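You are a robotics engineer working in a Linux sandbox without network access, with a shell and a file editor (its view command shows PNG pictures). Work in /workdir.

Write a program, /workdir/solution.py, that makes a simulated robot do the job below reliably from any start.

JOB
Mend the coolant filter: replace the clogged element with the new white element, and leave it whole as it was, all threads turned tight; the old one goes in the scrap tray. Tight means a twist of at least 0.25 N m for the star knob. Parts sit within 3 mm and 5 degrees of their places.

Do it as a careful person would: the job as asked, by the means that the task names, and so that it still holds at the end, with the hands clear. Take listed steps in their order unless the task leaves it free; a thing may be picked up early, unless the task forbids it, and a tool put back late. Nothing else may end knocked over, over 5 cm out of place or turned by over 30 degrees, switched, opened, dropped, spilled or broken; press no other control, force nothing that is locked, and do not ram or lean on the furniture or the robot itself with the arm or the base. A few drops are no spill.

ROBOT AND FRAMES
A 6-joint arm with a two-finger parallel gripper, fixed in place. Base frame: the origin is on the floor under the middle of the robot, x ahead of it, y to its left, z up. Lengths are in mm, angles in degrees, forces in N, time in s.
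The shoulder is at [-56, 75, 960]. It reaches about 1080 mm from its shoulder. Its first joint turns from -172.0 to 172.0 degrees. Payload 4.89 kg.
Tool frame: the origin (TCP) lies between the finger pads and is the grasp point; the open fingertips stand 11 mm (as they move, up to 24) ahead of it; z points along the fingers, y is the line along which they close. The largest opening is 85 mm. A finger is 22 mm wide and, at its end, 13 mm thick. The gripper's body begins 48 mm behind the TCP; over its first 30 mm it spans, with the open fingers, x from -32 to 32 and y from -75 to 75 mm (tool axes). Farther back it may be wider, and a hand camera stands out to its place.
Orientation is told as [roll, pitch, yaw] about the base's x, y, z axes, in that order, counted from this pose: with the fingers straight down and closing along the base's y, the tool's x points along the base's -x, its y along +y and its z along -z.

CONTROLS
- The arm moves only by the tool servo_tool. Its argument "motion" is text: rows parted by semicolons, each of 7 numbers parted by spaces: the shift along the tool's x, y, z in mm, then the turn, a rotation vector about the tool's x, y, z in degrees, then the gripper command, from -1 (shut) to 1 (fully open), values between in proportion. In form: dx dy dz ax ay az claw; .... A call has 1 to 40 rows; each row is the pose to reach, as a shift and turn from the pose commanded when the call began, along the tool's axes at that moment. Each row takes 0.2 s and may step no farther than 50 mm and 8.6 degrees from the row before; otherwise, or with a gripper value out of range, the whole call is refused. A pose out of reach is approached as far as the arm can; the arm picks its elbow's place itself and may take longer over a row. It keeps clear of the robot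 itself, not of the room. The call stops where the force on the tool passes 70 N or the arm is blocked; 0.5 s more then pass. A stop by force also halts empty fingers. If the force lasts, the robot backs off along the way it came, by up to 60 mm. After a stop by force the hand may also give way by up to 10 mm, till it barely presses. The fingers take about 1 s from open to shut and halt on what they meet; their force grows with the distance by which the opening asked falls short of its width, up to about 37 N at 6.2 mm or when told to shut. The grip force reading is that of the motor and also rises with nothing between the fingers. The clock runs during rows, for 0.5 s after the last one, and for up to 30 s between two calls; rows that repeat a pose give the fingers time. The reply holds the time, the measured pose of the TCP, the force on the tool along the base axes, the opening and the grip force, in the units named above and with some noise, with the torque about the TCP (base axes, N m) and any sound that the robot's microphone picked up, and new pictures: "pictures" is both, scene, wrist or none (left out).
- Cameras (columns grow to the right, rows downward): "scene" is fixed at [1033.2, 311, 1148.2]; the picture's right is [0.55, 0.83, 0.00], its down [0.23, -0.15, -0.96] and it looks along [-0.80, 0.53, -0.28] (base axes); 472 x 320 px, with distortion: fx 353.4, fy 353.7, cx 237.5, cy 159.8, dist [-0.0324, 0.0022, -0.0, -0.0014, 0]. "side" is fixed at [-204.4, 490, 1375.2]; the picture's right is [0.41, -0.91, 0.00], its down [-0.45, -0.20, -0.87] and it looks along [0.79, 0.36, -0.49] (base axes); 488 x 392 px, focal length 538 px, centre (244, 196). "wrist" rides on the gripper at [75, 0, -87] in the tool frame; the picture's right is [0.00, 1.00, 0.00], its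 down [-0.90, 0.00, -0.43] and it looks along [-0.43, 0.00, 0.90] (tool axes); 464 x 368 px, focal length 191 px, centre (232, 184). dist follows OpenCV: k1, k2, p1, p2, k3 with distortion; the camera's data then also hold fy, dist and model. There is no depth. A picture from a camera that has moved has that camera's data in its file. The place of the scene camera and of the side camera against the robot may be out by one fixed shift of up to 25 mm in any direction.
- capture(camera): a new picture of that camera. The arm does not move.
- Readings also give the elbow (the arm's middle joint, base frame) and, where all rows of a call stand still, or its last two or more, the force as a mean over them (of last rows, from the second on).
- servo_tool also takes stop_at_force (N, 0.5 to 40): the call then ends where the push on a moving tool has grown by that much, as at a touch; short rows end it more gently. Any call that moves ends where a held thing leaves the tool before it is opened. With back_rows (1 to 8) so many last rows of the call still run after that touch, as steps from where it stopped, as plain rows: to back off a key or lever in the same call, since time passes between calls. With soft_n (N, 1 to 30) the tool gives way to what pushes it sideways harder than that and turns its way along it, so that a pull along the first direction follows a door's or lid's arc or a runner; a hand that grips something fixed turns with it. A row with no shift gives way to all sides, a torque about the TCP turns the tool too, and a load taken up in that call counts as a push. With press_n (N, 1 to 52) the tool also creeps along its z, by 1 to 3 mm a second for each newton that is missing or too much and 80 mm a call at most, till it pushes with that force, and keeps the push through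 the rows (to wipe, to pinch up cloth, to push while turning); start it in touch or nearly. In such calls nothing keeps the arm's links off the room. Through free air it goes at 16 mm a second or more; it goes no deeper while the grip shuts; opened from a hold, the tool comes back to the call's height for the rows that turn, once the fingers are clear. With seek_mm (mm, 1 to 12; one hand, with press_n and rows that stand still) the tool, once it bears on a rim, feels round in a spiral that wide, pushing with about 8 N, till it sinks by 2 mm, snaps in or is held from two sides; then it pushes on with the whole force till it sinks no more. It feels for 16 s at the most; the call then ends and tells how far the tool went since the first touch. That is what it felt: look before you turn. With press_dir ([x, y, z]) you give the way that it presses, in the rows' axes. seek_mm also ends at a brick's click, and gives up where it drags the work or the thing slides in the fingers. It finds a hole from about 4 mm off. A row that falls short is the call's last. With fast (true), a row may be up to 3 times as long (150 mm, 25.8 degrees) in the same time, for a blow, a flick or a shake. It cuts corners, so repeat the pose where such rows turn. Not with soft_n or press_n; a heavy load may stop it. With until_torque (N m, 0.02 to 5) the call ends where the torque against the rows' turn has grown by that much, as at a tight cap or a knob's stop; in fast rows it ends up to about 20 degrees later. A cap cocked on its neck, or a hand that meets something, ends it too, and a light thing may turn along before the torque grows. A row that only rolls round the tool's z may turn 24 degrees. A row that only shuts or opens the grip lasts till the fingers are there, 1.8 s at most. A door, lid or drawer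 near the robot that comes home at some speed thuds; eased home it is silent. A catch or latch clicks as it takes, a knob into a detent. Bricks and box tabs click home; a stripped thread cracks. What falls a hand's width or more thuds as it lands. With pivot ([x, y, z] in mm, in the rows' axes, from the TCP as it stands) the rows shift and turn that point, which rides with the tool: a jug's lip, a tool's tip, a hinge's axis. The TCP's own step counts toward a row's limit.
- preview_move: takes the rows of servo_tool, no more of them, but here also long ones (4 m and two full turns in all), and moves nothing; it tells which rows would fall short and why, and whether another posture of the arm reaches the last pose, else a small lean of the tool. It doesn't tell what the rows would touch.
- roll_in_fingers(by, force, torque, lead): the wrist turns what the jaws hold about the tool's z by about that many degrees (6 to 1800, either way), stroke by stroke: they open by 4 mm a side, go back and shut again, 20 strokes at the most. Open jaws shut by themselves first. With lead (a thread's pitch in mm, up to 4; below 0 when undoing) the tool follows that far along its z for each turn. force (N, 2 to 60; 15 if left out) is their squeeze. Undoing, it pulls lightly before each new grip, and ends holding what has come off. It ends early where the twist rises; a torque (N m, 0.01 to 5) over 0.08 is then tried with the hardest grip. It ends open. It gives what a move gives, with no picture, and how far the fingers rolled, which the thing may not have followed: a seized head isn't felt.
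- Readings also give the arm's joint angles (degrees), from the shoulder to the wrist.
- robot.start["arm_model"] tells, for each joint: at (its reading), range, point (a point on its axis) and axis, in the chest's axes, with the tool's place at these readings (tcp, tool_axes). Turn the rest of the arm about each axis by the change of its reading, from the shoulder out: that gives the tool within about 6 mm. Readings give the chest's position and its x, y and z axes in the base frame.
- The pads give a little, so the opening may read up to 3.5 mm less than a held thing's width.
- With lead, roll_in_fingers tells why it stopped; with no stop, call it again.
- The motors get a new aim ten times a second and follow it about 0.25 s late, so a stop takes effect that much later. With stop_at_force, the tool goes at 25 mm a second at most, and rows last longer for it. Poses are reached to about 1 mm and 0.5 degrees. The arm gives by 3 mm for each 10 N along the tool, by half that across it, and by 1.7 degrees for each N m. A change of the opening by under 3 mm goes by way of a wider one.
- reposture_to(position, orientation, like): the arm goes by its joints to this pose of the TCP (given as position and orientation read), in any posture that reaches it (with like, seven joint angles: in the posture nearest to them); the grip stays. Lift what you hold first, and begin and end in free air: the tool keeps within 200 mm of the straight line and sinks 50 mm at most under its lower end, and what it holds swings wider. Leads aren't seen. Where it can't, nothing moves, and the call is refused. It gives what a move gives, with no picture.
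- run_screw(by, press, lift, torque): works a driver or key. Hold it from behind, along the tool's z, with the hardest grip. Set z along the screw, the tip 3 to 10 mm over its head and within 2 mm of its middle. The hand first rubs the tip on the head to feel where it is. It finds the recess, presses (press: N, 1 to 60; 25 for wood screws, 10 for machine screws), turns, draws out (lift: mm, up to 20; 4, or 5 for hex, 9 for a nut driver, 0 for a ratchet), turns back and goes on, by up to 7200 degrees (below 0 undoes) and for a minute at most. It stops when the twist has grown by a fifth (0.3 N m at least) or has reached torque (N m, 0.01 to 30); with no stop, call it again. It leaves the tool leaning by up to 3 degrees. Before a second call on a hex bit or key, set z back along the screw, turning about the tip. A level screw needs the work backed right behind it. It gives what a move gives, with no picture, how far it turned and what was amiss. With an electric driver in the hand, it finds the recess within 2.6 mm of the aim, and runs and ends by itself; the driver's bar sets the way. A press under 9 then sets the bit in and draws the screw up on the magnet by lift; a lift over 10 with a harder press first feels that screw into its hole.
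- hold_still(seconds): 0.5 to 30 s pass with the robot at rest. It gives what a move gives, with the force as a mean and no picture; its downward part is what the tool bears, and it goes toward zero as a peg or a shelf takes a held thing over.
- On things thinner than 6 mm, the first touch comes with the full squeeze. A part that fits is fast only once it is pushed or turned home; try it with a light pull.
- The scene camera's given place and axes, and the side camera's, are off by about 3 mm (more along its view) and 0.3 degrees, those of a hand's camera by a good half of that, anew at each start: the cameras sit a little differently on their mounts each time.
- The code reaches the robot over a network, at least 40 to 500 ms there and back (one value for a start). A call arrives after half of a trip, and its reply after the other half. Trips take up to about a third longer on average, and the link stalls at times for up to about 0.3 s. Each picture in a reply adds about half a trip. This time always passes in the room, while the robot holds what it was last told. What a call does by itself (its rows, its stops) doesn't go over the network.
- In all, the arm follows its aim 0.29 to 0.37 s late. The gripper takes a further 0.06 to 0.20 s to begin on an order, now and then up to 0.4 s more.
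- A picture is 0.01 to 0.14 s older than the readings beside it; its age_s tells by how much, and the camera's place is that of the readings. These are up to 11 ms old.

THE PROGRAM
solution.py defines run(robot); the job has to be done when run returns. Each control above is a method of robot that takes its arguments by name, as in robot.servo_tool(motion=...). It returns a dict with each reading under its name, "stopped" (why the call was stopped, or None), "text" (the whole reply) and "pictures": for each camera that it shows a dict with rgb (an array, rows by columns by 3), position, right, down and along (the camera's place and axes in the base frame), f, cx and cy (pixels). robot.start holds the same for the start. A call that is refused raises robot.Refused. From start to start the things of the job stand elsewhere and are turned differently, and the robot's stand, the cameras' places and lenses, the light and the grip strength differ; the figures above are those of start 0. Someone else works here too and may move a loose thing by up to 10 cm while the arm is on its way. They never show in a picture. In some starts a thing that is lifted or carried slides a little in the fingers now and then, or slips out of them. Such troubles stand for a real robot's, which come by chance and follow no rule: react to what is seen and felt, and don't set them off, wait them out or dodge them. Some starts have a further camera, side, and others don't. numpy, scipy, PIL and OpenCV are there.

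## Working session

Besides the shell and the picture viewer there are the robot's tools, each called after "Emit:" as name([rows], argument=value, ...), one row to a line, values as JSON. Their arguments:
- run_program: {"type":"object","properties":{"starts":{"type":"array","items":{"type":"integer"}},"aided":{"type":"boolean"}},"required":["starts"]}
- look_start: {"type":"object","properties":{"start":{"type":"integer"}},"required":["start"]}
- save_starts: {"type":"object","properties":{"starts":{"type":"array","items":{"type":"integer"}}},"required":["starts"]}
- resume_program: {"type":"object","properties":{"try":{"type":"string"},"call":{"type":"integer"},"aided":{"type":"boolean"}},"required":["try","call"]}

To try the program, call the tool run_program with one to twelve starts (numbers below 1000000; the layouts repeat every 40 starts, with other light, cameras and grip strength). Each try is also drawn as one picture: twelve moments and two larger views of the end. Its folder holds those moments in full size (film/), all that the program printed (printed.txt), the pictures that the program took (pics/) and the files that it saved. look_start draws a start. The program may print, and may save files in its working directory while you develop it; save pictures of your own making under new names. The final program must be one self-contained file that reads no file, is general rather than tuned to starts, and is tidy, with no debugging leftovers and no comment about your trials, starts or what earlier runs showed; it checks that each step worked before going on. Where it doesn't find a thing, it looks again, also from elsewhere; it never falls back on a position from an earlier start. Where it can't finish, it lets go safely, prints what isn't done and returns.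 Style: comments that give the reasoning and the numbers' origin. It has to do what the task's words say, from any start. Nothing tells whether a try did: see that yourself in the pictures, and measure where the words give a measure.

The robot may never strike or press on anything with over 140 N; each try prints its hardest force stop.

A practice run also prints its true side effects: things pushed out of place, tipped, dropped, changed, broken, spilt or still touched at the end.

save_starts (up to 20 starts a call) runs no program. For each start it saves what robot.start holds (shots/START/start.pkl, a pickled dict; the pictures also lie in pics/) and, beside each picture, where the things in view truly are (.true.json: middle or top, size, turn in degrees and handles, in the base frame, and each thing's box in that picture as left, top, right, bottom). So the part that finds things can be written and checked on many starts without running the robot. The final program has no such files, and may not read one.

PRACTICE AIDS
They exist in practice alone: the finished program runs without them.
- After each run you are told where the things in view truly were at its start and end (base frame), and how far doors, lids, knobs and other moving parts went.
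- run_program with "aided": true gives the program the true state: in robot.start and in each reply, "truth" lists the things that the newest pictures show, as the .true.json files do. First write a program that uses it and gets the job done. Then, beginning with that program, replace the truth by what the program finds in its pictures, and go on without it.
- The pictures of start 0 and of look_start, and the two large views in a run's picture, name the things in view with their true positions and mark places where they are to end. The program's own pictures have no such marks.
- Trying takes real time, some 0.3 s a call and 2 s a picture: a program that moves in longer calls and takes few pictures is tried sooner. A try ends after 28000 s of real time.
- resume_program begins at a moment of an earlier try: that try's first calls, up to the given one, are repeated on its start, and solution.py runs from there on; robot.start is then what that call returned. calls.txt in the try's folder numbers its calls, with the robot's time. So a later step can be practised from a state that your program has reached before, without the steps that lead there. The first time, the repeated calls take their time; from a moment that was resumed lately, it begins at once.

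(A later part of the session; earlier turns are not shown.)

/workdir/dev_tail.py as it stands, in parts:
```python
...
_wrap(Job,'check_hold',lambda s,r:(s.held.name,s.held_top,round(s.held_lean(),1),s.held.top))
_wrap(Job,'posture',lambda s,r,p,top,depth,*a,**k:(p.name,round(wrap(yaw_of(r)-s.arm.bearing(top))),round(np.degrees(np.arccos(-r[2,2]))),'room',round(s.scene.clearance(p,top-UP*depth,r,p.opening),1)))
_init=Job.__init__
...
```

```bash
cd /workdir; sed -i 's/np.arccos(-r\[2,2\])/np.arccos(min(1,-r[2,2]))/' dev_tail.py; wc -l sol.py; grep -v "TRUTH" runs/014_start5/log.txt | sed -e 's/np.float64//g; s/array//g; s/stopped in row/st/; s/the force on the tool changed by as much as was asked.*/touch/' | grep -v "regrip_knob/\(open\|shut\|roll\)" | cut -c1-170 | sed -n '1,30p;60,260p'
```

```text
951 sol.py
1 find_filter/look_at/move 3.6 [692.6, 65.6, 1084.3] [0.3, 0.0, 6.2] F [0.8, 0.7, 0.4] Mz 0.0 w 85.4 
2 find_filter/look_at/look 4.6 [692.4, 65.8, 1084.4] [0.2, -0.1, 6.2] F [-0.17, -0.28, -0.22] Mz 0.01 w 85.4 
   > find_tray (np.True_, ([846.1,  71.9, 740. ]), 132) cpu 0.4
3 measure_filter/look_at/move 11.5 [744.6, 193.4, 1004.2] [-0.3, 0.5, 15.5] F [-0.2, 0.7, 0.3] Mz 0.02 w 85.4 
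4 measure_filter/look_at/look 12.5 [744.6, 193.3, 1004.2] [-0.1, 0.3, 15.5] F [0.2, 0.21, 0.05] Mz 0.01 w 85.4 
5 measure_filter/look_at/move 16.9 [697.6, 210.5, 958.4] [-0.3, 0.1, 135.7] F [-0.3, -0.2, 0.8] Mz 0.02 w 85.4 
6 measure_filter/look_at/look 17.9 [697.7, 210.5, 958.4] [-0.3, 0.1, 135.6] F [-0.08, 0.1, -0.24] Mz -0.01 w 85.4 
7 measure_filter/look_at/move 21.1 [738.7, 239.3, 948.9] [0.0, 18.4, 76.0] F [0.1, 0.6, -0.2] Mz 0.05 w 85.4 
8 measure_filter/look_at/look 22.0 [738.6, 239.1, 948.7] [0.1, 18.4, 76.1] F [0.01, -0.26, -0.12] Mz -0.01 w 85.4 
9 measure_filter/look_at/move 26.5 [737.4, 184.4, 966.5] [0.1, -22.1, -14.5] F [0.5, -0.4, 0.3] Mz 0.03 w 85.4 
10 measure_filter/look_at/look 27.5 [737.3, 184.3, 966.7] [0.2, -22.1, -14.5] F [0.05, -0.3, 0.05] Mz 0.06 w 85.4 
11 measure_filter/look_at/move 30.9 [749.1, 140.8, 949.5] [0.0, 18.1, -59.3] F [0.6, -0.2, 0.4] Mz -0.01 w 85.4 
12 measure_filter/look_at/look 31.9 [749.1, 140.8, 949.4] [-0.1, 18.1, -59.3] F [0.38, 0.02, -0.06] Mz 0.01 w 85.4 
13 measure_filter/look_at/move 35.2 [719.5, 177.0, 967.3] [0.3, -21.9, -104.4] F [1.1, 1.0, 0.0] Mz 0.01 w 85.4 
14 measure_filter/look_at/look 36.2 [719.6, 176.8, 967.1] [0.2, -21.9, -104.4] F [-0.15, -0.07, 0.15] Mz 0.0 w 85.4 
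   > measure_filter (([724.4, 187.9, 739.4]), ([-1.2,  1.6,  0.8]), ([-14.6,   1.6, 525.3], dtype=float32)) cpu 2.3
15 survey/look_at/move 41.0 [686.8, 177.8, 1078.3] [-0.1, 0.0, 16.1] F [-0.4, -0.5, 0.8] Mz -0.02 w 85.4 
16 survey/look_at/look 41.9 [687.0, 177.7, 1078.2] [-0.1, 0.0, 16.0] F [-0.23, 0.02, 0.18] Mz 0.03 w 85.4 
   > find_tray (np.True_, ([842.1,  79.9, 739.4]), 138) cpu 0.2
   > find ('white element', True, 130, ([650.6, 139. , 811.4]), (-12.6), False, 0.61) cpu 0.6
17 survey/look_at/move 44.0 [687.1, 177.6, 1077.4] [-0.1, 0.0, 16.0] F [-0.9, -0.1, -0.2] Mz 0.01 w 85.4 
18 survey/look_at/look 44.9 [687.1, 177.6, 1077.4] [-0.1, 0.0, 16.0] F [0.12, 0.15, 0.31] Mz -0.02 w 85.4 
   > find_tray (np.True_, ([842.1,  79.9, 739.4]), 138) cpu 0.3
   > find ('white element', True, 9, ([650.8, 138.6, 811.4]), (9.1), False, 0.62) cpu 0.4
   > find ('star knob', True, 130, ([724.3, 188.1, 897.2]), (15.1), True, 0.64) cpu 1.1
   > posture ('star knob', -121, 0, 'room', (77.1)) cpu 0.0
19 _run_code/grip/open 48.3 [687.1, 177.6, 1077.4] [-0.1, 0.0, 16.0] F [-0.13, -0.42, -0.04] Mz 0.01 w 60.6 
20 grip/travel/move 52.1 [724.0, 187.8, 943.4] [-0.2, 0.0, -105.2] F [-0.5, 0.2, -0.2] Mz 0.0 w 60.6 
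21 grip/travel/move 53.1 [723.6, 188.6, 933.0] [-0.2, 0.0, -105.1] F [0.6, 0.9, -0.6] Mz 0.02 w 60.6 
22 _run_code/grip/look 54.0 [723.6, 188.6, 933.3] [-0.2, 0.1, -105.1] F [0.02, -0.1, -0.12] Mz -0.01 w 60.6 
71 park/place_top/move 154.7 [771.7, 307.3, 825.8] [-0.2, -0.3, 23.5] F [0.7, -0.3, -0.3] Mz 0.0 w 37.6 
72 set_down/place_top/move 158.2 [773.5, 306.3, 764.7] [-0.2, -0.3, 23.5] F [-0.1, 0.6, 0.4] Mz 0.0 w 37.6 ["st 2: touch
73 set_down/check_hold/look 159.2 [773.5, 306.3, 764.7] [-0.2, -0.3, 23.5] F [-0.02, -0.29, 0.13] Mz 0.02 w 37.6 
   > check_hold ('star knob', ([-0.4,  0.2,  1. ]), (0.1), ([773.8, 306.6, 763.7])) cpu 1.3
74 set_down/release/open 161.9 [774.3, 306.2, 764.7] [-0.2, -0.3, 23.5] F [0.07, 0.0, -0.01] Mz 0.01 w 60.4 
75 release/rise/move 163.1 [774.3, 306.2, 800.6] [-0.2, -0.3, 23.5] F [0.3, 0.3, 0.1] Mz -0.04 w 60.4 
76 _run_module_as_main/_run_code/look 164.1 [774.3, 306.2, 800.3] [-0.2, -0.3, 23.5] F [-0.09, -0.22, -0.2] Mz 0.02 w 60.4 
   > find ('star knob', True, 12, ([772.1, 306.1, 765.4]), (22.6), False, 0.58) cpu 0.3
77 look_at/rise/move 167.0 [775.6, 306.9, 945.1] [-0.2, -0.3, 23.5] F [-0.4, 0.3, -0.2] Mz 0.0 w 60.4 
78 survey/look_at/move 169.0 [686.8, 179.3, 1076.5] [0.0, 0.4, 15.8] F [0.8, 0.1, 0.2] Mz 0.0 w 60.4 
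79 survey/look_at/look 170.0 [687.2, 179.8, 1076.4] [-0.1, 0.5, 15.8] F [-0.01, -0.1, 0.07] Mz 0.02 w 60.4 
   > find_tray (np.True_, ([842.1,  79.9, 739.4]), 138) cpu 0.2
   > find ('star knob', True, 9, ([772.5, 305.7, 765.4]), (23.7), False, 0.59) cpu 0.1
   > find ('white element', True, 9, ([650.7, 138.4, 811.4]), (1.4), False, 0.62) cpu 0.2
   > find ('canister', True, 130, ([724.4, 188. , 868.7]), (12.1), True, 0.42) cpu 0.7
   > posture ('canister', 0, 0, 'room', (44.2)) cpu 0.2
80 _run_code/grip/open 173.1 [687.2, 179.8, 1076.4] [-0.1, 0.5, 15.8] F [0.08, -0.14, -0.02] Mz -0.01 w 78.3 
81 grip/travel/move 174.6 [723.0, 189.5, 944.4] [0.2, -0.1, 15.8] F [0.7, 0.3, -0.4] Mz 0.0 w 78.3 
82 grip/travel/move 175.6 [724.8, 187.2, 904.7] [0.2, -0.2, 15.8] F [0.3, 0.3, 0.1] Mz 0.0 w 78.3 
83 _run_code/grip/look 176.6 [724.7, 187.4, 904.6] [0.2, -0.3, 15.8] F [0.0, 0.15, -0.22] Mz -0.04 w 78.3 
   > find ('canister', True, 9, ([724.4, 188. , 872.8]), (2.7), True, 0.39) cpu 0.2
84 _run_code/grip/move 179.7 [725.3, 186.4, 857.3] [-0.3, 0.0, 15.8] F [-0.5, 0.6, -0.1] Mz -0.03 w 78.3 
85 _run_code/grip/shut 181.9 [725.2, 186.9, 857.5] [-0.2, 0.0, 15.8] F [0.45, 2.29, 0.07] Mz 0.01 w 55.7 
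86 lift/rise/move 184.1 [725.9, 184.8, 991.8] [-0.2, 0.0, 15.8] F [0.4, 0.4, -2.6] Mz 0.03 w 55.7 
87 lift/check_hold/look 185.1 [726.0, 184.9, 991.6] [-0.2, 0.0, 15.8] F [0.24, 0.14, -1.8] Mz -0.01 w 55.7 
   > check_hold ('canister', ([  0.5,   0. , -15.3]), (0.0), ([ 725.5,  184.8, 1006.9])) cpu 1.0
   > parking_place (([614.4, 262.9, 739.4]), np.float32(64.92249)) cpu 0.0
   > posture ('canister', 0, 0, 'room', (21.1)) cpu 0.1
88 carry/place_top/move 188.1 [615.7, 263.3, 994.3] [0.0, 0.3, 25.1] F [0.0, 0.6, -2.1] Mz -0.03 w 55.7 
89 carry/check_hold/look 189.0 [615.9, 263.0, 994.4] [0.0, 0.3, 25.1] F [-0.09, -0.07, -1.93] Mz 0.01 w 55.7 
   > check_hold ('canister', ([  0.5,   0. , -15.3]), (0.0), ([ 615.5,  262.8, 1009.7])) cpu 0.8
90 park/place_top/move 191.7 [614.7, 265.7, 876.6] [0.0, 0.3, 25.1] F [-0.8, 0.5, -2.8] Mz 0.02 w 55.7 
91 set_down/place_top/move 195.2 [614.8, 261.7, 817.5] [0.0, 0.3, 25.1] F [-0.8, 0.1, -2.4] Mz 0.02 w 55.7 ["st 2: touch
92 set_down/check_hold/look 196.2 [614.9, 261.8, 817.8] [0.0, 0.3, 25.1] F [-0.09, 0.2, -1.83] Mz 0.02 w 55.7 
   > check_hold ('canister', ([  0.5,   0. , -15.3]), (0.0), ([614.5, 261.6, 833.1])) cpu 0.5
93 set_down/release/open 198.2 [614.9, 261.8, 817.9] [0.0, 0.3, 25.1] F [-0.04, -0.21, -0.74] Mz 0.0 w 78.6 
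94 release/rise/move 199.6 [615.6, 261.7, 868.3] [0.0, 0.3, 25.1] F [0.0, -0.6, -0.4] Mz -0.02 w 78.6 
95 _run_module_as_main/_run_code/look 200.6 [615.8, 261.7, 868.2] [0.0, 0.3, 25.1] F [0.06, -0.03, -0.2] Mz -0.03 w 78.6 
   > find ('canister', True, 12, ([613.7, 261.6, 833.4]), (-6.9), False, 0.42) cpu 0.3
96 look_at/rise/move 202.7 [614.6, 261.3, 944.7] [0.0, 0.2, 25.1] F [0.7, -1.2, 0.4] Mz 0.02 w 78.6 
97 survey/look_at/move 204.4 [686.8, 178.2, 1077.9] [-0.2, 0.0, 15.9] F [-0.6, 0.5, -0.2] Mz 0.03 w 78.6 
98 survey/look_at/look 205.4 [686.7, 178.3, 1077.9] [-0.1, 0.0, 16.0] F [-0.37, 0.17, 0.11] Mz 0.03 w 78.6 
   > find_tray (np.True_, ([842.1,  79.9, 739.4]), 138) cpu 0.2
   > find ('star knob', True, 9, ([772.3, 306. , 765.4]), (23.0), False, 0.6) cpu 0.2
   > find ('canister', True, 9, ([613.6, 262.2, 833.4]), (-15.7), False, 0.46) cpu 0.2
   > find ('white element', True, 9, ([651.2, 138.6, 811.4]), (0.6), False, 0.64) cpu 0.2
   > find ('clogged element', True, 130, ([724.3, 188.2, 856.5]), (5.0), True, 0.48) cpu 0.2
   > posture ('clogged element', 0, 0, 'room', (37.1)) cpu 0.3
99 _run_code/grip/open 208.2 [686.7, 178.3, 1077.9] [-0.1, 0.0, 16.0] F [0.07, 0.02, -0.07] Mz 0.0 w 62.3 
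100 grip/travel/move 209.8 [725.8, 188.8, 943.3] [-0.1, 0.1, 16.0] F [-0.7, -0.1, -0.1] Mz 0.02 w 62.3 
101 grip/travel/move 211.0 [722.6, 188.7, 891.6] [0.3, -0.2, 15.5] F [0.0, -0.1, -0.1] Mz 0.0 w 62.3 
102 _run_code/grip/look 211.9 [722.6, 188.6, 892.0] [0.3, -0.3, 15.5] F [-0.36, -0.03, -0.12] Mz -0.05 w 62.3 
   > find ('clogged element', True, 9, ([724.4, 187.9, 856.1]), (0.9), True, 0.44) cpu 0.2
103 _run_code/grip/move 215.0 [724.9, 186.8, 845.0] [-0.1, 0.0, 16.0] F [-0.1, 0.4, -0.1] Mz -0.02 w 62.3 
104 _run_code/grip/shut 217.2 [724.9, 186.7, 845.2] [-0.1, 0.0, 16.0] F [-0.07, -0.18, 0.09] Mz -0.02 w 40.0 
105 lift/rise/move 219.4 [725.3, 186.7, 974.7] [-0.1, 0.0, 16.0] F [0.2, 0.6, -0.6] Mz 0.01 w 40.0 
106 lift/check_hold/look 220.4 [725.4, 186.7, 974.6] [-0.1, 0.0, 16.0] F [-0.21, 0.21, -0.71] Mz 0.01 w 40.0 
   > check_hold ('clogged element', ([  0.2,   0. , -10.9]), (0.0), ([725.2, 186.7, 985.5])) cpu 0.6
   > posture ('clogged element', 0, 0, 'room', (-7.9)) cpu 0.1
107 carry/place_top/move 222.8 [840.2, 79.7, 974.9] [0.0, 0.3, 5.6] F [0.2, 0.1, -0.6] Mz 0.02 w 40.0 
108 carry/check_hold/look 223.8 [840.3, 79.7, 975.3] [0.0, 0.3, 5.6] F [-0.01, 0.13, -0.31] Mz 0.0 w 40.0 
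   > check_hold ('clogged element', ([  0.2,   0. , -10.9]), (0.0), ([840.2,  79.7, 986.2])) cpu 1.3
   > find_tray (np.True_, ([850.1,  75.9, 739.4]), 138) cpu 0.3
109 scrap/place_top/move 227.3 [843.3, 80.1, 859.9] [0.0, 0.3, 5.6] F [-0.4, -0.6, -0.5] Mz 0.0 w 40.0 
110 scrap/check_hold/look 228.3 [843.4, 80.1, 860.2] [0.0, 0.3, 5.6] F [0.18, -0.32, -0.48] Mz -0.04 w 40.0 
   > check_hold ('clogged element', ([  0.2,   0. , -10.9]), (0.0), ([843.3,  80.1, 871.1])) cpu 0.4
   > find_tray (np.True_, ([850.1,  75.9, 739.4]), 132) cpu 0.2
111 set_down/place_top/move 232.4 [843.8, 79.2, 803.1] [0.0, 0.2, 5.6] F [-0.1, 0.2, 0.7] Mz -0.04 w 40.0 ["st 2: touch
112 set_down/check_hold/look 233.4 [843.0, 79.5, 803.8] [0.0, 0.3, 5.6] F [-0.12, -0.04, -0.49] Mz 0.0 w 40.0 
   > check_hold ('clogged element', ([  0.2,   0. , -10.9]), (0.0), ([842.9,  79.5, 814.7])) cpu 0.5
113 set_down/release/open 235.3 [843.1, 79.5, 803.9] [0.0, 0.3, 5.6] F [0.0, 0.32, -0.46] Mz -0.01 w 62.0 
114 release/rise/move 236.7 [842.9, 79.4, 851.6] [0.0, 0.3, 5.6] F [0.4, 0.6, 0.1] Mz 0.0 w 62.0 
115 _run_module_as_main/_run_code/look 237.6 [842.9, 79.4, 851.3] [0.0, 0.3, 5.6] F [-0.12, 0.19, 0.06] Mz 0.01 w 62.0 
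   > find ('clogged element', True, 12, ([841.6,  79.5, 815.4]), (0.9), False, 0.45) cpu 0.1
116 look_at/rise/move 239.7 [843.0, 79.4, 945.7] [0.0, 0.2, 5.6] F [-0.4, -0.6, 0.2] Mz -0.03 w 62.0 
117 survey/look_at/move 241.9 [612.1, 128.0, 1075.2] [0.0, 0.0, 13.3] F [0.1, 0.5, -0.1] Mz -0.04 w 62.0 
118 survey/look_at/look 242.8 [612.2, 128.0, 1075.4] [0.0, 0.1, 13.3] F [0.38, -0.14, 0.4] Mz 0.0 w 62.0 
   > find_tray (np.True_, ([838.1,  79.9, 739.4]), 138) cpu 0.3
   > find ('star knob', False, 9, ([772.3, 306. , 765.4]), (23.0), False, None) cpu 0.0
   > find ('star knob', False, 130, ([772.3, 306. , 765.4]), (23.0), False, None) cpu 0.7
   > find ('canister', True, 9, ([613.8, 261.5, 833.4]), (10.5), False, 0.49) cpu 0.4
   > find ('clogged element', False, 9, ([841.6,  79.5, 815.4]), (0.9), False, None) cpu 0.0
   > find ('clogged element', False, 130, ([841.6,  79.5, 815.4]), (0.9), False, None) cpu 0.0
   > find ('white element', True, 9, ([650. , 137.8, 811.4]), (2.3), False, 0.56) cpu 0.3
   > find ('white element', True, 130, ([650. , 137.8, 811.4]), (1.9), False, 0.57) cpu 0.6
   > posture ('white element', 0, 0, 'room', (13.3)) cpu 0.4
119 grip/travel/move 247.5 [649.4, 139.2, 944.2] [-0.1, 0.0, 13.3] F [-0.4, -0.3, -0.4] Mz 0.0 w 62.0 
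120 grip/travel/move 248.9 [650.3, 139.1, 847.3] [-0.1, -0.1, 13.3] F [-0.5, 0.0, 0.1] Mz 0.01 w 62.0 
121 _run_code/grip/look 249.8 [650.3, 139.1, 847.7] [-0.1, -0.1, 13.3] F [-0.22, -0.24, 0.02] Mz 0.01 w 62.0 
   > find ('white element', True, 9, ([650.3, 137.2, 811.4]), (2.0), False, 0.52) cpu 0.1
122 _run_code/grip/move 252.8 [650.6, 137.8, 802.2] [-0.1, -0.1, 12.8] F [-0.4, -0.3, -0.5] Mz -0.02 w 62.0 
123 _run_code/grip/shut 255.0 [650.6, 137.9, 802.4] [-0.2, -0.1, 12.8] F [-0.31, 0.18, 1.4] Mz 0.0 w 39.1 
124 lift/rise/move 257.6 [649.8, 135.6, 975.5] [-0.1, -0.1, 12.8] F [-0.4, 0.4, -0.7] Mz -0.01 w 39.1 
125 lift/check_hold/look 258.6 [649.9, 135.6, 975.3] [-0.1, -0.1, 12.8] F [-0.18, -0.28, -0.3] Mz -0.01 w 39.1 
   > check_hold ('white element', ([ 0.5, -0. , -9. ]), (-0.1), ([649.4, 135.5, 984.3])) cpu 0.4
   > posture ('white element', 0, 0, 'room', (40.0)) cpu 0.1
126 carry/place_top/move 260.5 [724.9, 189.2, 976.3] [0.4, -0.1, 15.9] F [-0.3, 0.3, -0.7] Mz -0.01 w 39.1 
127 carry/check_hold/look 261.5 [724.7, 188.9, 976.5] [0.4, -0.1, 15.9] F [-0.22, 0.11, -0.14] Mz -0.01 w 39.1 
   > check_hold ('white element', ([ 0.5, -0. , -9. ]), (-0.1), ([724.2, 188.7, 985.5])) cpu 0.6
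128 thread_on_rod/place_top/move 263.8 [726.8, 187.5, 954.0] [0.5, -0.1, 15.9] F [-0.3, -0.5, -0.3] Mz 0.0 w 39.1 
129 thread_on_rod/place_top/move 269.2 [724.0, 188.1, 848.6] [0.4, -0.1, 15.9] F [0.4, -0.4, 0.6] Mz -0.01 w 39.1 ["st 3: touch
130 thread_on_rod/check_hold/look 270.2 [724.0, 188.1, 848.6] [0.4, -0.1, 15.9] F [0.23, -0.32, 0.34] Mz -0.01 w 39.1 
   > check_hold ('white element', ([ 0.5, -0. , -9. ]), (-0.1), ([723.5, 187.9, 857.6])) cpu 0.7
131 fit/release/open 272.3 [724.0, 188.0, 848.6] [0.4, -0.1, 15.9] F [0.09, 0.13, 0.26] Mz 0.01 w 62.1 
132 release/rise/move 273.6 [724.8, 187.9, 892.8] [0.4, -0.2, 15.9] F [0.6, 0.0, 0.3] Mz -0.01 w 62.1 
133 _run_module_as_main/_run_code/look 274.6 [724.8, 187.9, 892.6] [0.4, -0.1, 15.9] F [0.02, -0.01, -0.55] Mz -0.01 w 62.1 
   > find ('white element', True, 12, ([724.2, 188.7, 855.5]), (-0.8), True, 0.39) cpu 0.2
134 _run_code/seated/look 276.0 [724.8, 187.9, 892.6] [0.4, -0.1, 15.9] F [-0.06, 0.06, -0.18] Mz 0.01 w 62.1 
   > find ('white element', True, 0, ([724.1, 188.8, 855.5]), (-0.0), True, 0.4) cpu 0.3
135 look_at/rise/move 277.9 [723.5, 188.0, 943.3] [0.4, -0.1, 15.9] F [-1.4, 0.1, -0.4] Mz -0.01 w 62.1 
136 survey/look_at/move 279.9 [578.9, 245.8, 1078.1] [-0.3, 0.2, 25.3] F [0.4, 0.2, 0.5] Mz -0.01 w 62.1 
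137 survey/look_at/look 280.9 [579.2, 245.8, 1077.9] [-0.2, 0.3, 25.3] F [-0.04, 0.19, -0.24] Mz -0.01 w 62.1 
   > find_tray (np.True_, ([830.1,  75.9, 739.4]), 48) cpu 0.2
   > find ('star knob', True, 9, ([770.9, 305.8, 765.4]), (23.3), False, 0.58) cpu 0.2
   > find ('canister', True, 9, ([612.8, 262.4, 833.4]), (0.4), False, 0.47) cpu 0.4
   > find ('clogged element', False, 9, ([841.6,  79.5, 815.4]), (0.9), False, None) cpu 0.0
   > find ('clogged element', False, 130, ([841.6,  79.5, 815.4]), (0.9), False, None) cpu 0.0
   > find ('canister', True, 130, ([612.8, 262.4, 833.4]), (-20.5), False, 0.46) cpu 0.8
   > posture ('canister', -15, 0, 'room', (13.2)) cpu 0.3
138 _run_code/grip/open 284.3 [579.2, 245.8, 1077.9] [-0.2, 0.3, 25.3] F [-0.01, 0.09, -0.01] Mz -0.01 w 77.7 
139 grip/travel/move 285.9 [613.7, 263.6, 946.7] [0.3, 0.0, 10.3] F [0.6, -0.3, 0.5] Mz 0.0 w 77.7 
140 grip/travel/move 287.1 [614.7, 259.9, 869.9] [-0.2, 0.1, 10.3] F [-1.0, -0.9, -0.5] Mz 0.0 w 77.7 
141 _run_code/grip/look 288.1 [614.5, 260.0, 870.1] [-0.2, 0.0, 10.3] F [0.13, -0.23, -0.26] Mz -0.04 w 77.7 
   > find ('canister', True, 9, ([613.8, 262.1, 833.4]), (0.4), False, 0.45) cpu 0.1
142 _run_code/grip/move 291.2 [612.8, 262.8, 816.8] [-0.2, 0.0, 10.3] F [-0.8, -0.1, -0.8] Mz 0.02 w 77.7 
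143 _run_code/grip/shut 293.4 [612.9, 262.8, 817.0] [-0.2, -0.1, 10.8] F [-0.15, -0.08, 1.75] Mz 0.01 w 54.0 
144 lift/rise/move 296.0 [613.1, 261.9, 988.9] [-0.2, 0.0, 10.8] F [-0.3, 0.1, -1.5] Mz 0.0 w 54.0 
145 lift/check_hold/look 297.0 [613.1, 262.0, 989.1] [-0.2, 0.0, 10.8] F [0.19, -0.1, -2.18] Mz 0.0 w 54.0 
   > check_hold ('canister', ([ -0.8,  -0. , -16.4]), (-0.1), ([ 613.8,  262.2, 1005.5])) cpu 0.7
   > posture ('canister', 0, 0, 'room', (48.6)) cpu 0.1
146 carry/place_top/move 299.4 [721.4, 187.5, 989.6] [0.3, -0.4, 15.4] F [-0.9, 0.5, -1.5] Mz 0.0 w 54.0 
147 carry/check_hold/look 300.4 [721.4, 187.6, 989.9] [0.2, -0.4, 15.4] F [0.22, 0.11, -1.84] Mz 0.0 w 54.0 
   > check_hold ('canister', ([ -0.8,  -0. , -16.4]), (-0.1), ([ 722. ,  187.7, 1006.3])) cpu 0.8
148 thread_on_rod/place_top/move 302.9 [723.8, 188.4, 970.0] [0.2, -0.4, 15.4] F [0.2, 0.6, -1.4] Mz 0.0 w 54.0 
149 thread_on_rod/place_top/move 308.6 [723.6, 187.7, 857.0] [0.0, -0.4, 15.4] F [-1.3, -0.5, 0.5] Mz -0.01 w 54.0 ["st 3: touch
150 thread_on_rod/check_hold/look 309.5 [723.7, 187.8, 857.1] [-0.1, -0.3, 15.4] F [-0.54, -1.66, 0.32] Mz -0.01 w 54.0 
   > check_hold ('canister', ([ -0.8,  -0. , -16.4]), (-0.1), ([724.3, 188. , 873.5])) cpu 0.5
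151 fit/release/open 311.6 [723.6, 188.8, 857.1] [0.3, -0.5, 15.3] F [0.02, -0.62, -0.15] Mz 0.02 w 78.6 
152 release/rise/move 313.1 [725.3, 187.4, 909.2] [0.3, -0.6, 15.3] F [-0.1, 0.8, 0.3] Mz 0.04 w 78.6 
153 _run_module_as_main/_run_code/look 314.0 [725.3, 187.4, 908.7] [0.3, -0.5, 15.3] F [0.23, 0.18, 0.01] Mz -0.03 w 78.6 
   > find ('canister', True, 12, ([724.3, 188.4, 873.7]), (-0.2), True, 0.45) cpu 0.3
154 _run_code/seated/look 315.5 [725.3, 187.4, 908.8] [0.3, -0.5, 15.3] F [0.02, -0.1, 0.3] Mz 0.04 w 78.6 
   > find ('canister', True, 0, ([724.3, 188.4, 873.9]), (0.5), True, 0.44) cpu 0.3
155 look_at/rise/move 317.1 [725.4, 187.7, 945.3] [0.3, -0.6, 15.3] F [0.1, 0.9, 0.8] Mz 0.03 w 78.6 
156 survey/look_at/move 318.9 [735.6, 289.9, 1076.8] [0.0, 0.3, 23.4] F [0.8, -0.5, 0.0] Mz 0.0 w 78.6 
157 survey/look_at/look 319.9 [735.7, 289.4, 1076.5] [0.1, 0.4, 23.4] F [-0.21, 0.2, -0.13] Mz -0.02 w 78.6 
   > find_tray (np.True_, ([846.1,  79.9, 739.4]), 132) cpu 0.3
   > find ('star knob', True, 9, ([771.7, 306.7, 765.4]), (83.3), False, 0.61) cpu 0.1
   > find ('clogged element', True, 9, ([839.5,  82.2, 815.4]), (-4.7), False, 0.41) cpu 0.1
   > find ('star knob', True, 130, ([771.8, 306.6, 765.4]), (23.7), False, 0.61) cpu 2.1
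   > posture ('star knob', 0, 0, 'room', (31.8)) cpu 0.1
158 _run_code/grip/open 324.3 [735.9, 290.4, 1076.5] [0.1, 0.3, 23.4] F [0.22, 0.0, 0.39] Mz 0.0 w 59.6 
159 grip/travel/move 325.9 [772.0, 306.3, 945.6] [-0.2, 0.2, 23.9] F [0.0, -0.3, -0.2] Mz -0.03 w 59.6 
160 grip/travel/move 327.5 [769.9, 307.0, 801.6] [0.1, -0.3, 23.4] F [0.2, -0.1, -0.7] Mz 0.04 w 59.6 
161 _run_code/grip/look 328.4 [769.8, 307.1, 801.3] [0.0, -0.4, 23.4] F [0.07, -0.01, -0.39] Mz 0.03 w 59.6 
   > find ('star knob', True, 9, ([772.1, 305.9, 765.4]), (23.9), False, 0.59) cpu 0.2
162 _run_code/grip/move 331.0 [772.8, 304.6, 766.2] [0.3, 0.2, 23.9] F [-0.3, 0.5, -1.0] Mz 0.01 w 59.6 
163 _run_code/grip/shut 332.6 [773.0, 305.0, 766.5] [0.1, 0.3, 23.9] F [0.17, -0.01, 0.23] Mz 0.01 w 37.8 
164 lift/rise/move 335.2 [773.2, 305.5, 940.1] [0.1, 0.3, 23.9] F [0.1, -0.1, 0.2] Mz 0.02 w 37.8 
165 lift/check_hold/look 336.2 [773.2, 305.4, 939.7] [0.1, 0.3, 23.9] F [0.21, 0.05, -0.3] Mz 0.0 w 37.8 
   > check_hold ('star knob', ([0.5, 0. , 1.1]), (0.3), ([772.8, 305.2, 938.6])) cpu 0.7
   > posture ('star knob', 120, 0, 'room', (102.1)) cpu 0.0
166 carry/place_top/move 340.5 [724.3, 188.6, 940.4] [0.2, 0.4, 136.0] F [0.1, 0.8, 0.3] Mz 0.0 w 37.8 
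167 carry/check_hold/look 341.5 [724.4, 188.3, 939.9] [0.2, 0.4, 136.0] F [-0.39, 0.25, -0.26] Mz -0.02 w 37.8 
   > check_hold ('star knob', ([0.5, 0. , 1.1]), (0.3), ([724.7, 188. , 938.8])) cpu 0.4
168 thread_on_rod/place_top/move 343.6 [724.7, 188.8, 919.0] [0.2, 0.4, 136.0] F [-0.1, -0.2, -0.5] Mz 0.01 w 37.8 
169 thread_on_rod/place_top/move 345.2 [724.9, 187.8, 908.1] [0.2, 0.4, 136.0] F [-0.5, -0.6, 1.0] Mz -0.02 w 37.8 ["st 1: touch
170 thread_on_rod/check_hold/look 346.2 [724.9, 187.8, 908.1] [0.2, 0.4, 136.0] F [0.13, -0.07, 0.13] Mz -0.01 w 37.8 
   > check_hold ('star knob', ([0.5, 0. , 1.1]), (0.3), ([725.2, 187.5, 907. ])) cpu 0.6
171 _run_code/screw_on/roll 350.1 [724.8, 188.3, 906.7] [-0.2, -0.3, -104.0] F [1.0, 0.1, 3.3] Mz 0.02 w 37.8 
174 screw_on/regrip_knob/move 355.2 [724.5, 188.1, 906.5] [0.1, 0.1, 135.9] F [-0.5, -0.1, 0.0] Mz -0.01 w 60.3 
176 _run_code/screw_on/roll 360.2 [724.7, 186.8, 906.3] [0.1, 0.0, -103.9] F [-0.7, -0.6, 0.3] Mz 0.04 w 37.8 
180 _run_code/screw_on/roll 369.4 [724.8, 187.3, 906.6] [0.2, 0.0, -104.3] F [-1.7, -2.2, 1.3] Mz 0.02 w 37.9 
184 _run_code/screw_on/roll 379.1 [724.4, 186.8, 905.2] [0.1, -0.1, -104.0] F [0.0, -2.4, 0.6] Mz 0.05 w 38.0 
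188 _run_code/screw_on/roll 388.3 [724.6, 187.4, 904.6] [0.1, 0.0, -104.0] F [-0.4, 1.1, 0.0] Mz 0.05 w 37.7 
192 _run_code/screw_on/roll 397.6 [724.6, 186.9, 903.8] [0.2, 0.0, -104.1] F [2.0, -3.6, 0.2] Mz 0.05 w 38.2 
196 _run_code/screw_on/roll 406.1 [724.6, 186.9, 902.9] [0.1, 0.0, -104.3] F [-1.2, -1.9, 1.6] Mz 0.02 w 38.3 
200 _run_code/screw_on/roll 414.6 [724.5, 187.6, 901.7] [0.1, 0.0, -104.3] F [1.8, -2.6, 0.4] Mz 0.04 w 37.9 
204 _run_code/screw_on/roll 422.5 [725.2, 187.5, 901.9] [0.1, -0.1, -9.9] F [0.4, 2.9, 0.2] Mz -0.43 w 38.1 ['st 8: the torque grew by the amount asked; the commanded pos
205 screw_on/release/open 423.9 [725.2, 187.5, 901.9] [0.1, -0.1, -7.3] F [0.06, 0.37, 0.13] Mz -0.01 w 60.5 
206 release/rise/move 425.1 [726.1, 186.4, 936.4] [0.1, -0.1, -7.3] F [-0.1, 0.6, -0.1] Mz -0.01 w 60.5 
207 _run_module_as_main/_run_code/look 426.1 [726.1, 186.3, 936.2] [0.0, -0.1, -7.3] F [-0.03, -0.31, -0.12] Mz 0.0 w 60.5 
   > find ('star knob', True, 12, ([724.3, 187.6, 897.6]), (51.8), True, 0.58) cpu 0.1
208 fastened/seated/look 427.3 [726.1, 186.3, 936.3] [0.0, -0.1, -7.3] F [-0.26, 0.08, 0.09] Mz -0.01 w 60.5 
   > find ('star knob', True, 0, ([724.3, 187.6, 897.7]), (51.8), True, 0.6) cpu 0.1
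PRINT The filter is mended.
209 recover/rise/move 428.6 [725.8, 186.6, 944.1] [0.1, -0.1, -7.3] F [0.8, 0.3, 0.4] Mz 0.01 w 60.5 
```

```bash
cd /workdir && ls && sed -n 1,330p sol.py
```

```text
aided1.py
an1.py
dev_tail.py
ds.py
ex1.py
ex2.py
ex3.py
ex4.py
ex5.py
ex6.py
ex7.py
ex8.py
exh.py
lib0.py
mont.py
mounts.pkl
pics
pk.py
runs
shots
sm.py
sol.py
solution.py
start0
summ.py
t1.py
t2.py
t3.py
v
vis.py
"""Replace the coolant filter's clogged element, guided by the wrist camera and by touch.

Knob and canister come off and are parked on bare bench, the clogged element goes into the
scrap tray, and then the white element, the canister and the knob go on, as the leaflet shows.
Every part is looked for anew right before it is gripped, and again after it is let go.
Lengths are in mm, angles in degrees, forces in N, twists in N m.
"""
from dataclasses import dataclass

import cv2
import numpy as np
from scipy.optimize import minimize
from scipy.spatial.transform import Rotation

EAST, NORTH, UP = np.eye(3)
FLAT = np.array([1., 1., 0.])

# The hand, from the robot's description (tool frame).
CAMERA = np.array([75., 0., -87.])
FULL_OPENING = 85.
FINGER_REACH = 24.

# The filter's dimensions. Heights count from the bench, whose own height is measured.
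USUAL_BENCH = 740.      # height of a work bench; only aims the first looks
ROD_TOP = 144.
BLOCK_RADIUS = 62.      # the blue block with its plate and ports
LOW_THINGS = 45.        # block, tray, collets and tubes are all lower than this
PITCH = 1.25            # M8 thread, right-handed
TRAY_SIZE = np.array([120., 140.])
TRAY_RIM, TRAY_FLOOR = 30., 4.

TRAVEL = 205.           # TCP height at which empty fingers clear the knob by 20 mm
CARRY = ROD_TOP + 30    # a carried part's foot; it still clears the rod after a slide
HOVER = 36.             # TCP over a part for the last look: fingertips 12 mm above it
STROKE = 240.           # a multiple of the lobes' 60 degrees that the last joint can turn
TIGHT = 0.33            # the 0.25 N m asked for, and a third more for the reading's noise
ATTEMPTS = 6


class Mishap(Exception):
    """Something went wrong that another look and another attempt may mend."""


class Stuck(Exception):
    """The job cannot be finished."""


# ---------------------------------------------------------------- geometry

def turn(vector):
    return Rotation.from_rotvec(np.asarray(vector, float), degrees=True).as_matrix()


def rotation_vector(matrix):
    return Rotation.from_matrix(matrix).as_rotvec(degrees=True)


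def hand(yaw, lean=0.):
    """Tool axes with the fingers down. Where yaw is the bearing from the robot, the camera is on
    the robot's side, and a lean below zero tips the fingers outward, which adds reach."""
    return turn(UP * yaw) @ np.diag([-1., 1., -1.]) @ turn(NORTH * lean)


def yaw_of(tool):
    return np.degrees(np.arctan2(-tool[0, 1], tool[1, 1]))


def wrap(angle, period=360.):
    return (angle + period / 2) % period - period / 2


def unit(vectors):
    return vectors / (np.linalg.norm(vectors, axis=-1, keepdims=True) + 1e-9)


def apart(a, b):
    """Distance as seen from above."""
    return np.linalg.norm((a - b)[..., :2], axis=-1)


def at_height(point, z):
    return np.array([point[0], point[1], z])


def circle(radius, count):
    angles = np.arange(count) * 2 * np.pi / count
    return radius * np.c_[np.cos(angles), np.sin(angles), np.zeros(count)]


def square(middle, reach, step):
    """A level grid of points, rows by columns by 3; x grows with the column, y with the row."""
    offsets = np.arange(-reach, reach + 1, step)
    return middle + offsets[None, :, None] * EAST + offsets[:, None, None] * NORTH


def climb(score, start, steps):
    """The nearest maximum of score, and its value."""
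    simplex = start + np.vstack([np.zeros(len(steps)), np.diag(steps)])
    best = minimize(lambda x: -score(x), start, method='Nelder-Mead',
                    options=dict(initial_simplex=simplex, xatol=0.05, fatol=1e-3))
    return best.x, -best.fun


# ---------------------------------------------------------------- seeing

class Shape:
    """A turned part's edges, from its profile (radius, z), with the origin amid its top face."""

    def __init__(self, profile, holes=(), lobes=0., count=36):
        profile = np.array(profile, float)
        self.radius, self.length, self.lobes = profile[:, 0].max(), -profile[-1, 1], lobes
        # Each ring of edge points lies between two faces, given by normals (outward, upward).
        faces = [(0, 1)] + [(-dz, dr) for dr, dz in np.diff(profile, axis=0)] + [(0, -1)]
        rings = [(r, z, faces[i:i + 2], count) for i, (r, z) in enumerate(profile)]
        rings += [(r, z, [faces[0 if z == 0 else -1]] * 2, count // 3) for r, z in holes]
        edges = []
        for r, z, between, n in rings:
            out, phase = circle(1, n), np.arange(n)[:, None] * 12 * np.pi / n
            radius = r + lobes * np.cos(phase)
            tangent = unit(np.cross(UP, out) * radius - out * 6 * lobes * np.sin(phase))
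            normals = [np.cross(tangent, UP) * outward + UP * up for outward, up in between]
            edges.append([out * radius + UP * z, tangent, *normals])
        self.points, self.tangents, *self.normals = np.concatenate(edges, axis=1)

    def outline(self, eyes):
        """Edge points, their tangents and whether they show, for each eye in the part's frame."""
        sight = eyes[:, None] - self.points
        above, below = ((sight * normal).sum(-1) > 0 for normal in self.normals)
        points, tangents = (np.broadcast_to(a, sight.shape) for a in (self.points, self.tangents))
        if self.lobes:      # the knob is black all over, so only its silhouette shows
            return points, tangents, above ^ below
        # A cylinder adds the two lines along which the sight grazes its side.
        graze = np.arccos(self.radius / np.maximum(apart(eyes, 0), self.radius))[:, None]
        angles = np.arctan2(eyes[:, 1:2], eyes[:, :1]) + graze * np.repeat([-1, 1], 6)
        z = np.broadcast_to(-self.length * np.tile(np.linspace(0.25, 0.95, 6), 2), angles.shape)
        sides = np.dstack([self.radius * np.cos(angles), self.radius * np.sin(angles), z])
        return (np.hstack([points, sides]), np.hstack([tangents, np.zeros_like(sides) + UP]),
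                np.hstack([above | below, np.broadcast_to(graze > 0.6, angles.shape)]))


class View:
    """A picture with its camera. A wrist picture also knows what the hand itself hides."""

    def __init__(self, picture, arm=None):
        self.rgb = np.float32(picture['rgb'])
        self.axes = np.array([picture[key] for key in ('right', 'down', 'along')], float)
        self.eye = np.array(picture['position'], float)
        self.focal = np.array([picture['f'], picture.get('fy', picture['f'])])
        self.middle = np.array([picture['cx'], picture['cy']]) - 0.5
        # Ratios of the colours (warmth, greenness) don't change with shade or exposure; the
        # third layer is the lightness. The 8 grey levels keep grain in the dark from counting.
        soft = cv2.GaussianBlur(self.rgb, (0, 0), 1.0)
        red, green, blue = np.moveaxis(np.log(soft + 8), -1, 0)
        self.tint = np.dstack([red - blue, green - (red + blue) / 2, (red + green + blue) / 3])
        self.red = (red - green > 0.55) & (green - blue < 0.3)
        self.glare = soft.max(-1) > 250
        self.clear = np.ones(self.red.shape, np.float32)
        if arm is not None:
            self.tcp, self.tool = arm.tcp, arm.tool
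            self._hide_hand(arm.opening)
            self.eye = self.eye + arm.tool @ arm.mount
            self.edges = [self._edge_tensor(blur) for blur in (0.7, 1.5)]

    def _hide_hand(self, opening):
        rows, columns = np.indices(self.clear.shape)
        rays = self.ray(np.dstack([columns, rows])) @ self.tool
        for x in (13, 0, -13):      # a finger is 22 mm wide; the hand's body begins at z = -48
            hit = CAMERA + rays * (x - CAMERA[0]) / np.minimum(rays[..., :1], -1e-6)
            outward, back = abs(hit[..., 1]) - opening / 2, FINGER_REACH + 2 - hit[..., 2]
            self.clear[(back > 0) & (-2 < outward) & (outward < 20 + back) | (hit[..., 2] < -48)] = 0

    def _edge_tensor(self, blur):
        """Gradient products over all colours: the canister differs from the bench mostly in hue."""
        soft = cv2.GaussianBlur(self.rgb, (0, 0), blur)
        gx, gy = (cv2.Scharr(soft, -1, *order) * (blur / 32) for order in ((1, 0), (0, 1)))
        return np.dstack([(gx * gx).mean(-1), (2 * gx * gy).mean(-1), (gy * gy).mean(-1), self.clear])

    def ray(self, pixels):
        flat = (pixels - self.middle) / self.focal
        return unit(np.concatenate([flat, np.ones_like(flat[..., :1])], -1) @ self.axes)

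    def project(self, points):
        local = (points - self.eye) @ self.axes.T
        return local[..., :2] / np.maximum(local[..., 2:], 1) * self.focal + self.middle

    def sample(self, layer, points):
        """A picture layer at a 2-D array of points in the room; zero outside the picture."""
        return cv2.remap(np.float32(layer), np.float32(self.project(points)), None, cv2.INTER_LINEAR)

    def match(self, shape, tops, frames, coarse=False):
        """How well each pose's outline lies on edges that run its way: about 0.5 for the real
        part, under 0.3 for clutter. Contrast saturates, so that one strong edge cannot win."""
        frames = np.broadcast_to(frames, (len(tops), 3, 3))
        points, tangents, shown = shape.outline(np.einsum('hi,hij->hj', self.eye - tops, frames))
        back = frames.transpose(0, 2, 1)
        points = tops[:, None] + points @ back
        tx, ty = np.moveaxis(unit(self.project(points + tangents @ back) - self.project(points)), -1, 0)
        xx, xy, yy, clear = np.moveaxis(self.sample(self.edges[coarse], points), -1, 0)
        energy = xx * tx * tx + xy * tx * ty + yy * ty * ty
        across, along = np.sqrt(abs(xx + yy - energy)), np.sqrt(abs(energy))
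        weight = shown * clear
        fit = (across - along) / (across + along + 6) * weight
        return fit.sum(1) / np.maximum(weight.sum(1), 0.6 * shown.sum(1) + 1e-6)

    def hide(self, shape, top, frame):
        """Mark what a held part covers as unseen."""
        rim = circle(shape.radius + 5, 16)
        corners = self.project(top + np.vstack([rim, rim - UP * (shape.length + 5)]) @ frame.T)
        cv2.fillConvexPoly(self.clear, cv2.convexHull(np.int32(corners)), 0)

    def red_patches(self, z):
        """(area, place) of each red patch, taken to lie at height z."""
        _, _, stats, middles = cv2.connectedComponentsWithStats(np.uint8(self.red))
        patches = []
        for pixels, ray in zip(stats[1:, cv2.CC_STAT_AREA], self.ray(middles[1:])):
            if ray[2] < 0:
                distance = (z - self.eye[2]) / ray[2]
                patches.append((pixels * distance ** 2 / self.focal.prod(), self.eye + ray * distance))
        return patches

    def usual_tint(self, points):
        """The most common tint among these points; the median, drawn into the densest cluster."""
        tints = self.sample(self.tint, points)[self.sample(self.clear, points) > 0.99]
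        usual = np.median(tints, axis=0)
        for share in (0.7, 0.5, 0.4, 0.3, 0.3):
            distance = np.linalg.norm((tints - usual) * [1, 1, 0.2], axis=1)
            usual = tints[distance <= np.quantile(distance, share)].mean(0)
        return usual


@dataclass(eq=False)
class Part:
    name: str
    shape: Shape
    height: float
    width: float        # between the pads
    seat: float         # height of its top when fitted
    depth: float        # of the TCP under its top when gripped
    tints: tuple        # least and most warmth, greenness and lightness of its top over the bench's
    least_match: float = 0.3
    top: np.ndarray = None
    spin: float = 0.
    on_rod: bool = True

    @property
    def opening(self):
        return min(self.width + 22, FULL_OPENING)


def make_parts():
    """Knob, canister, clogged and white element. Grey things are 0.15 warmer than the bluish
    bench, brown ones 0.65. The grips leave the rod's tip 10 mm or more short of the palm, and the
    fingertips on the knob 5 mm over what it stands on."""
    star = Shape([(18.55, -1.7), (18.55, -12)], lobes=1.8, count=72)
    can = Shape([(23.8, 0), (27.8, -5.3), (27.8, -94)], holes=[(4.5, 0)])
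    element = Shape([(19.6, 0), (19.9, -72)], holes=[(4.9, 0), (4.9, -72)])
    return (Part('star knob', star, 26, 38, 160, -1, ([-0.15, -0.15, -3], [0.4, 0.15, -0.08]), 0.4),
            Part('canister', can, 94, 56, 134, 16, ([-0.1, -0.15, -0.45], [0.4, 0.15, 0.9])),
            Part('clogged element', element, 72, 40, 118, 11, ([0.4, -0.15, -1.3], [1.1, 0.25, 0.1])),
            Part('white element', element, 72, 40, 118, 11, ([-0.1, -0.15, -0.2], [0.4, 0.15, 1.2]),
                 on_rod=False))


# ---------------------------------------------------------------- moving

class Arm:
    """The robot's calls, in base coordinates, with their stops turned into Mishaps."""

    def __init__(self, robot):
        self.robot = robot
        self.model = {key: np.array(value, float) for key, value in robot.start['arm_model'].items()}
        self.chest = np.array(robot.start['chest position'], float)
        self.chest_axes = np.array(robot.start['chest axes'], float).T
        self.foot = self.chest + self.chest_axes @ self.model['point'][0]
        self.mount = np.zeros(3)    # how far the wrist camera sits off its given place
        self.claw = 1.
        self.load = None            # width of what the fingers should be holding
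        self._read(robot.start)

    def _read(self, reply):
        self.tcp = np.array(reply['position'], float)
        self.tool = Rotation.from_euler('xyz', reply['orientation'], degrees=True).as_matrix() @ hand(0)
        self.joints = np.array(reply['joint angles'], float)
        self.opening = reply['grip_width']
        self.twist = abs(reply['moment'][2])

    def bearing(self, point):
        x, y, _ = point - self.foot
        return np.degrees(np.arctan2(y, x))

    def _forward(self, joints):
        axes, origin, lines = self.chest_axes, self.chest, []
        for change, point, axis in zip(joints - self.model['at'], self.model['point'], self.model['axis']):
            lines.append((axes @ axis, origin + axes @ point))
            step = turn(axis * change)
            origin, axes = origin + axes @ (point - step @ point), axes @ step
        tcp = origin + axes @ self.model['tcp']
        jacobian = np.array([np.r_[np.cross(axis, tcp - point), 200 * axis] for axis, point in lines]).T
        return tcp, axes @ self.model['tool_axes'].T, jacobian

    def solve(self, tcp, tool):
        """Joint angles for a pose in the present posture, or None if it is out of easy reach.
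        A radian counts as 200 mm. The elbow stays 14 degrees short of straight."""
        joints = self.joints.copy()
        joints[0] += wrap(self.bearing(tcp) - self.bearing(self.tcp))
        joints[3] = max(joints[3], 40)
        joints[6] = wrap(joints[0] - yaw_of(tool))
        for _ in range(30):
            now, axes, jacobian = self._forward(joints)
            error = np.r_[tcp - now, 200 * np.radians(rotation_vector(tool @ axes.T))]
            if np.linalg.norm(error) < 0.5:
                within = abs(joints - self.model['range'].mean(1)) <= np.ptp(self.model['range'], axis=1) / 2 - 5
                return joints if joints[3] > 14 and within[[0, 1, 4, 5, 6]].all() else None
            change = jacobian.T @ np.linalg.solve(jacobian @ jacobian.T + 100 * np.eye(6), error)
            joints += np.degrees(change).clip(-15, 15)
            joints[3] = max(joints[3], 8)
        return None

    def reaches(self, tcp, tool):
        return self.solve(tcp, tool) is not None

    def rows(self, rows, **options):
        motion = ';'.join(' '.join(f'{value:.3f}' for value in (*row, self.claw)) for row in rows)
        reply = self.robot.servo_tool(motion=motion, **options)
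        self._read(reply)
        stopped = reply['stopped'] or ''
        if self.load and (self.opening < self.load - 6 or 'left the tool' in stopped):
            self.load = None
            raise Mishap('it slipped out of the fingers')
        if 'passed its limit' in stopped or 'blocked' in stopped:
```

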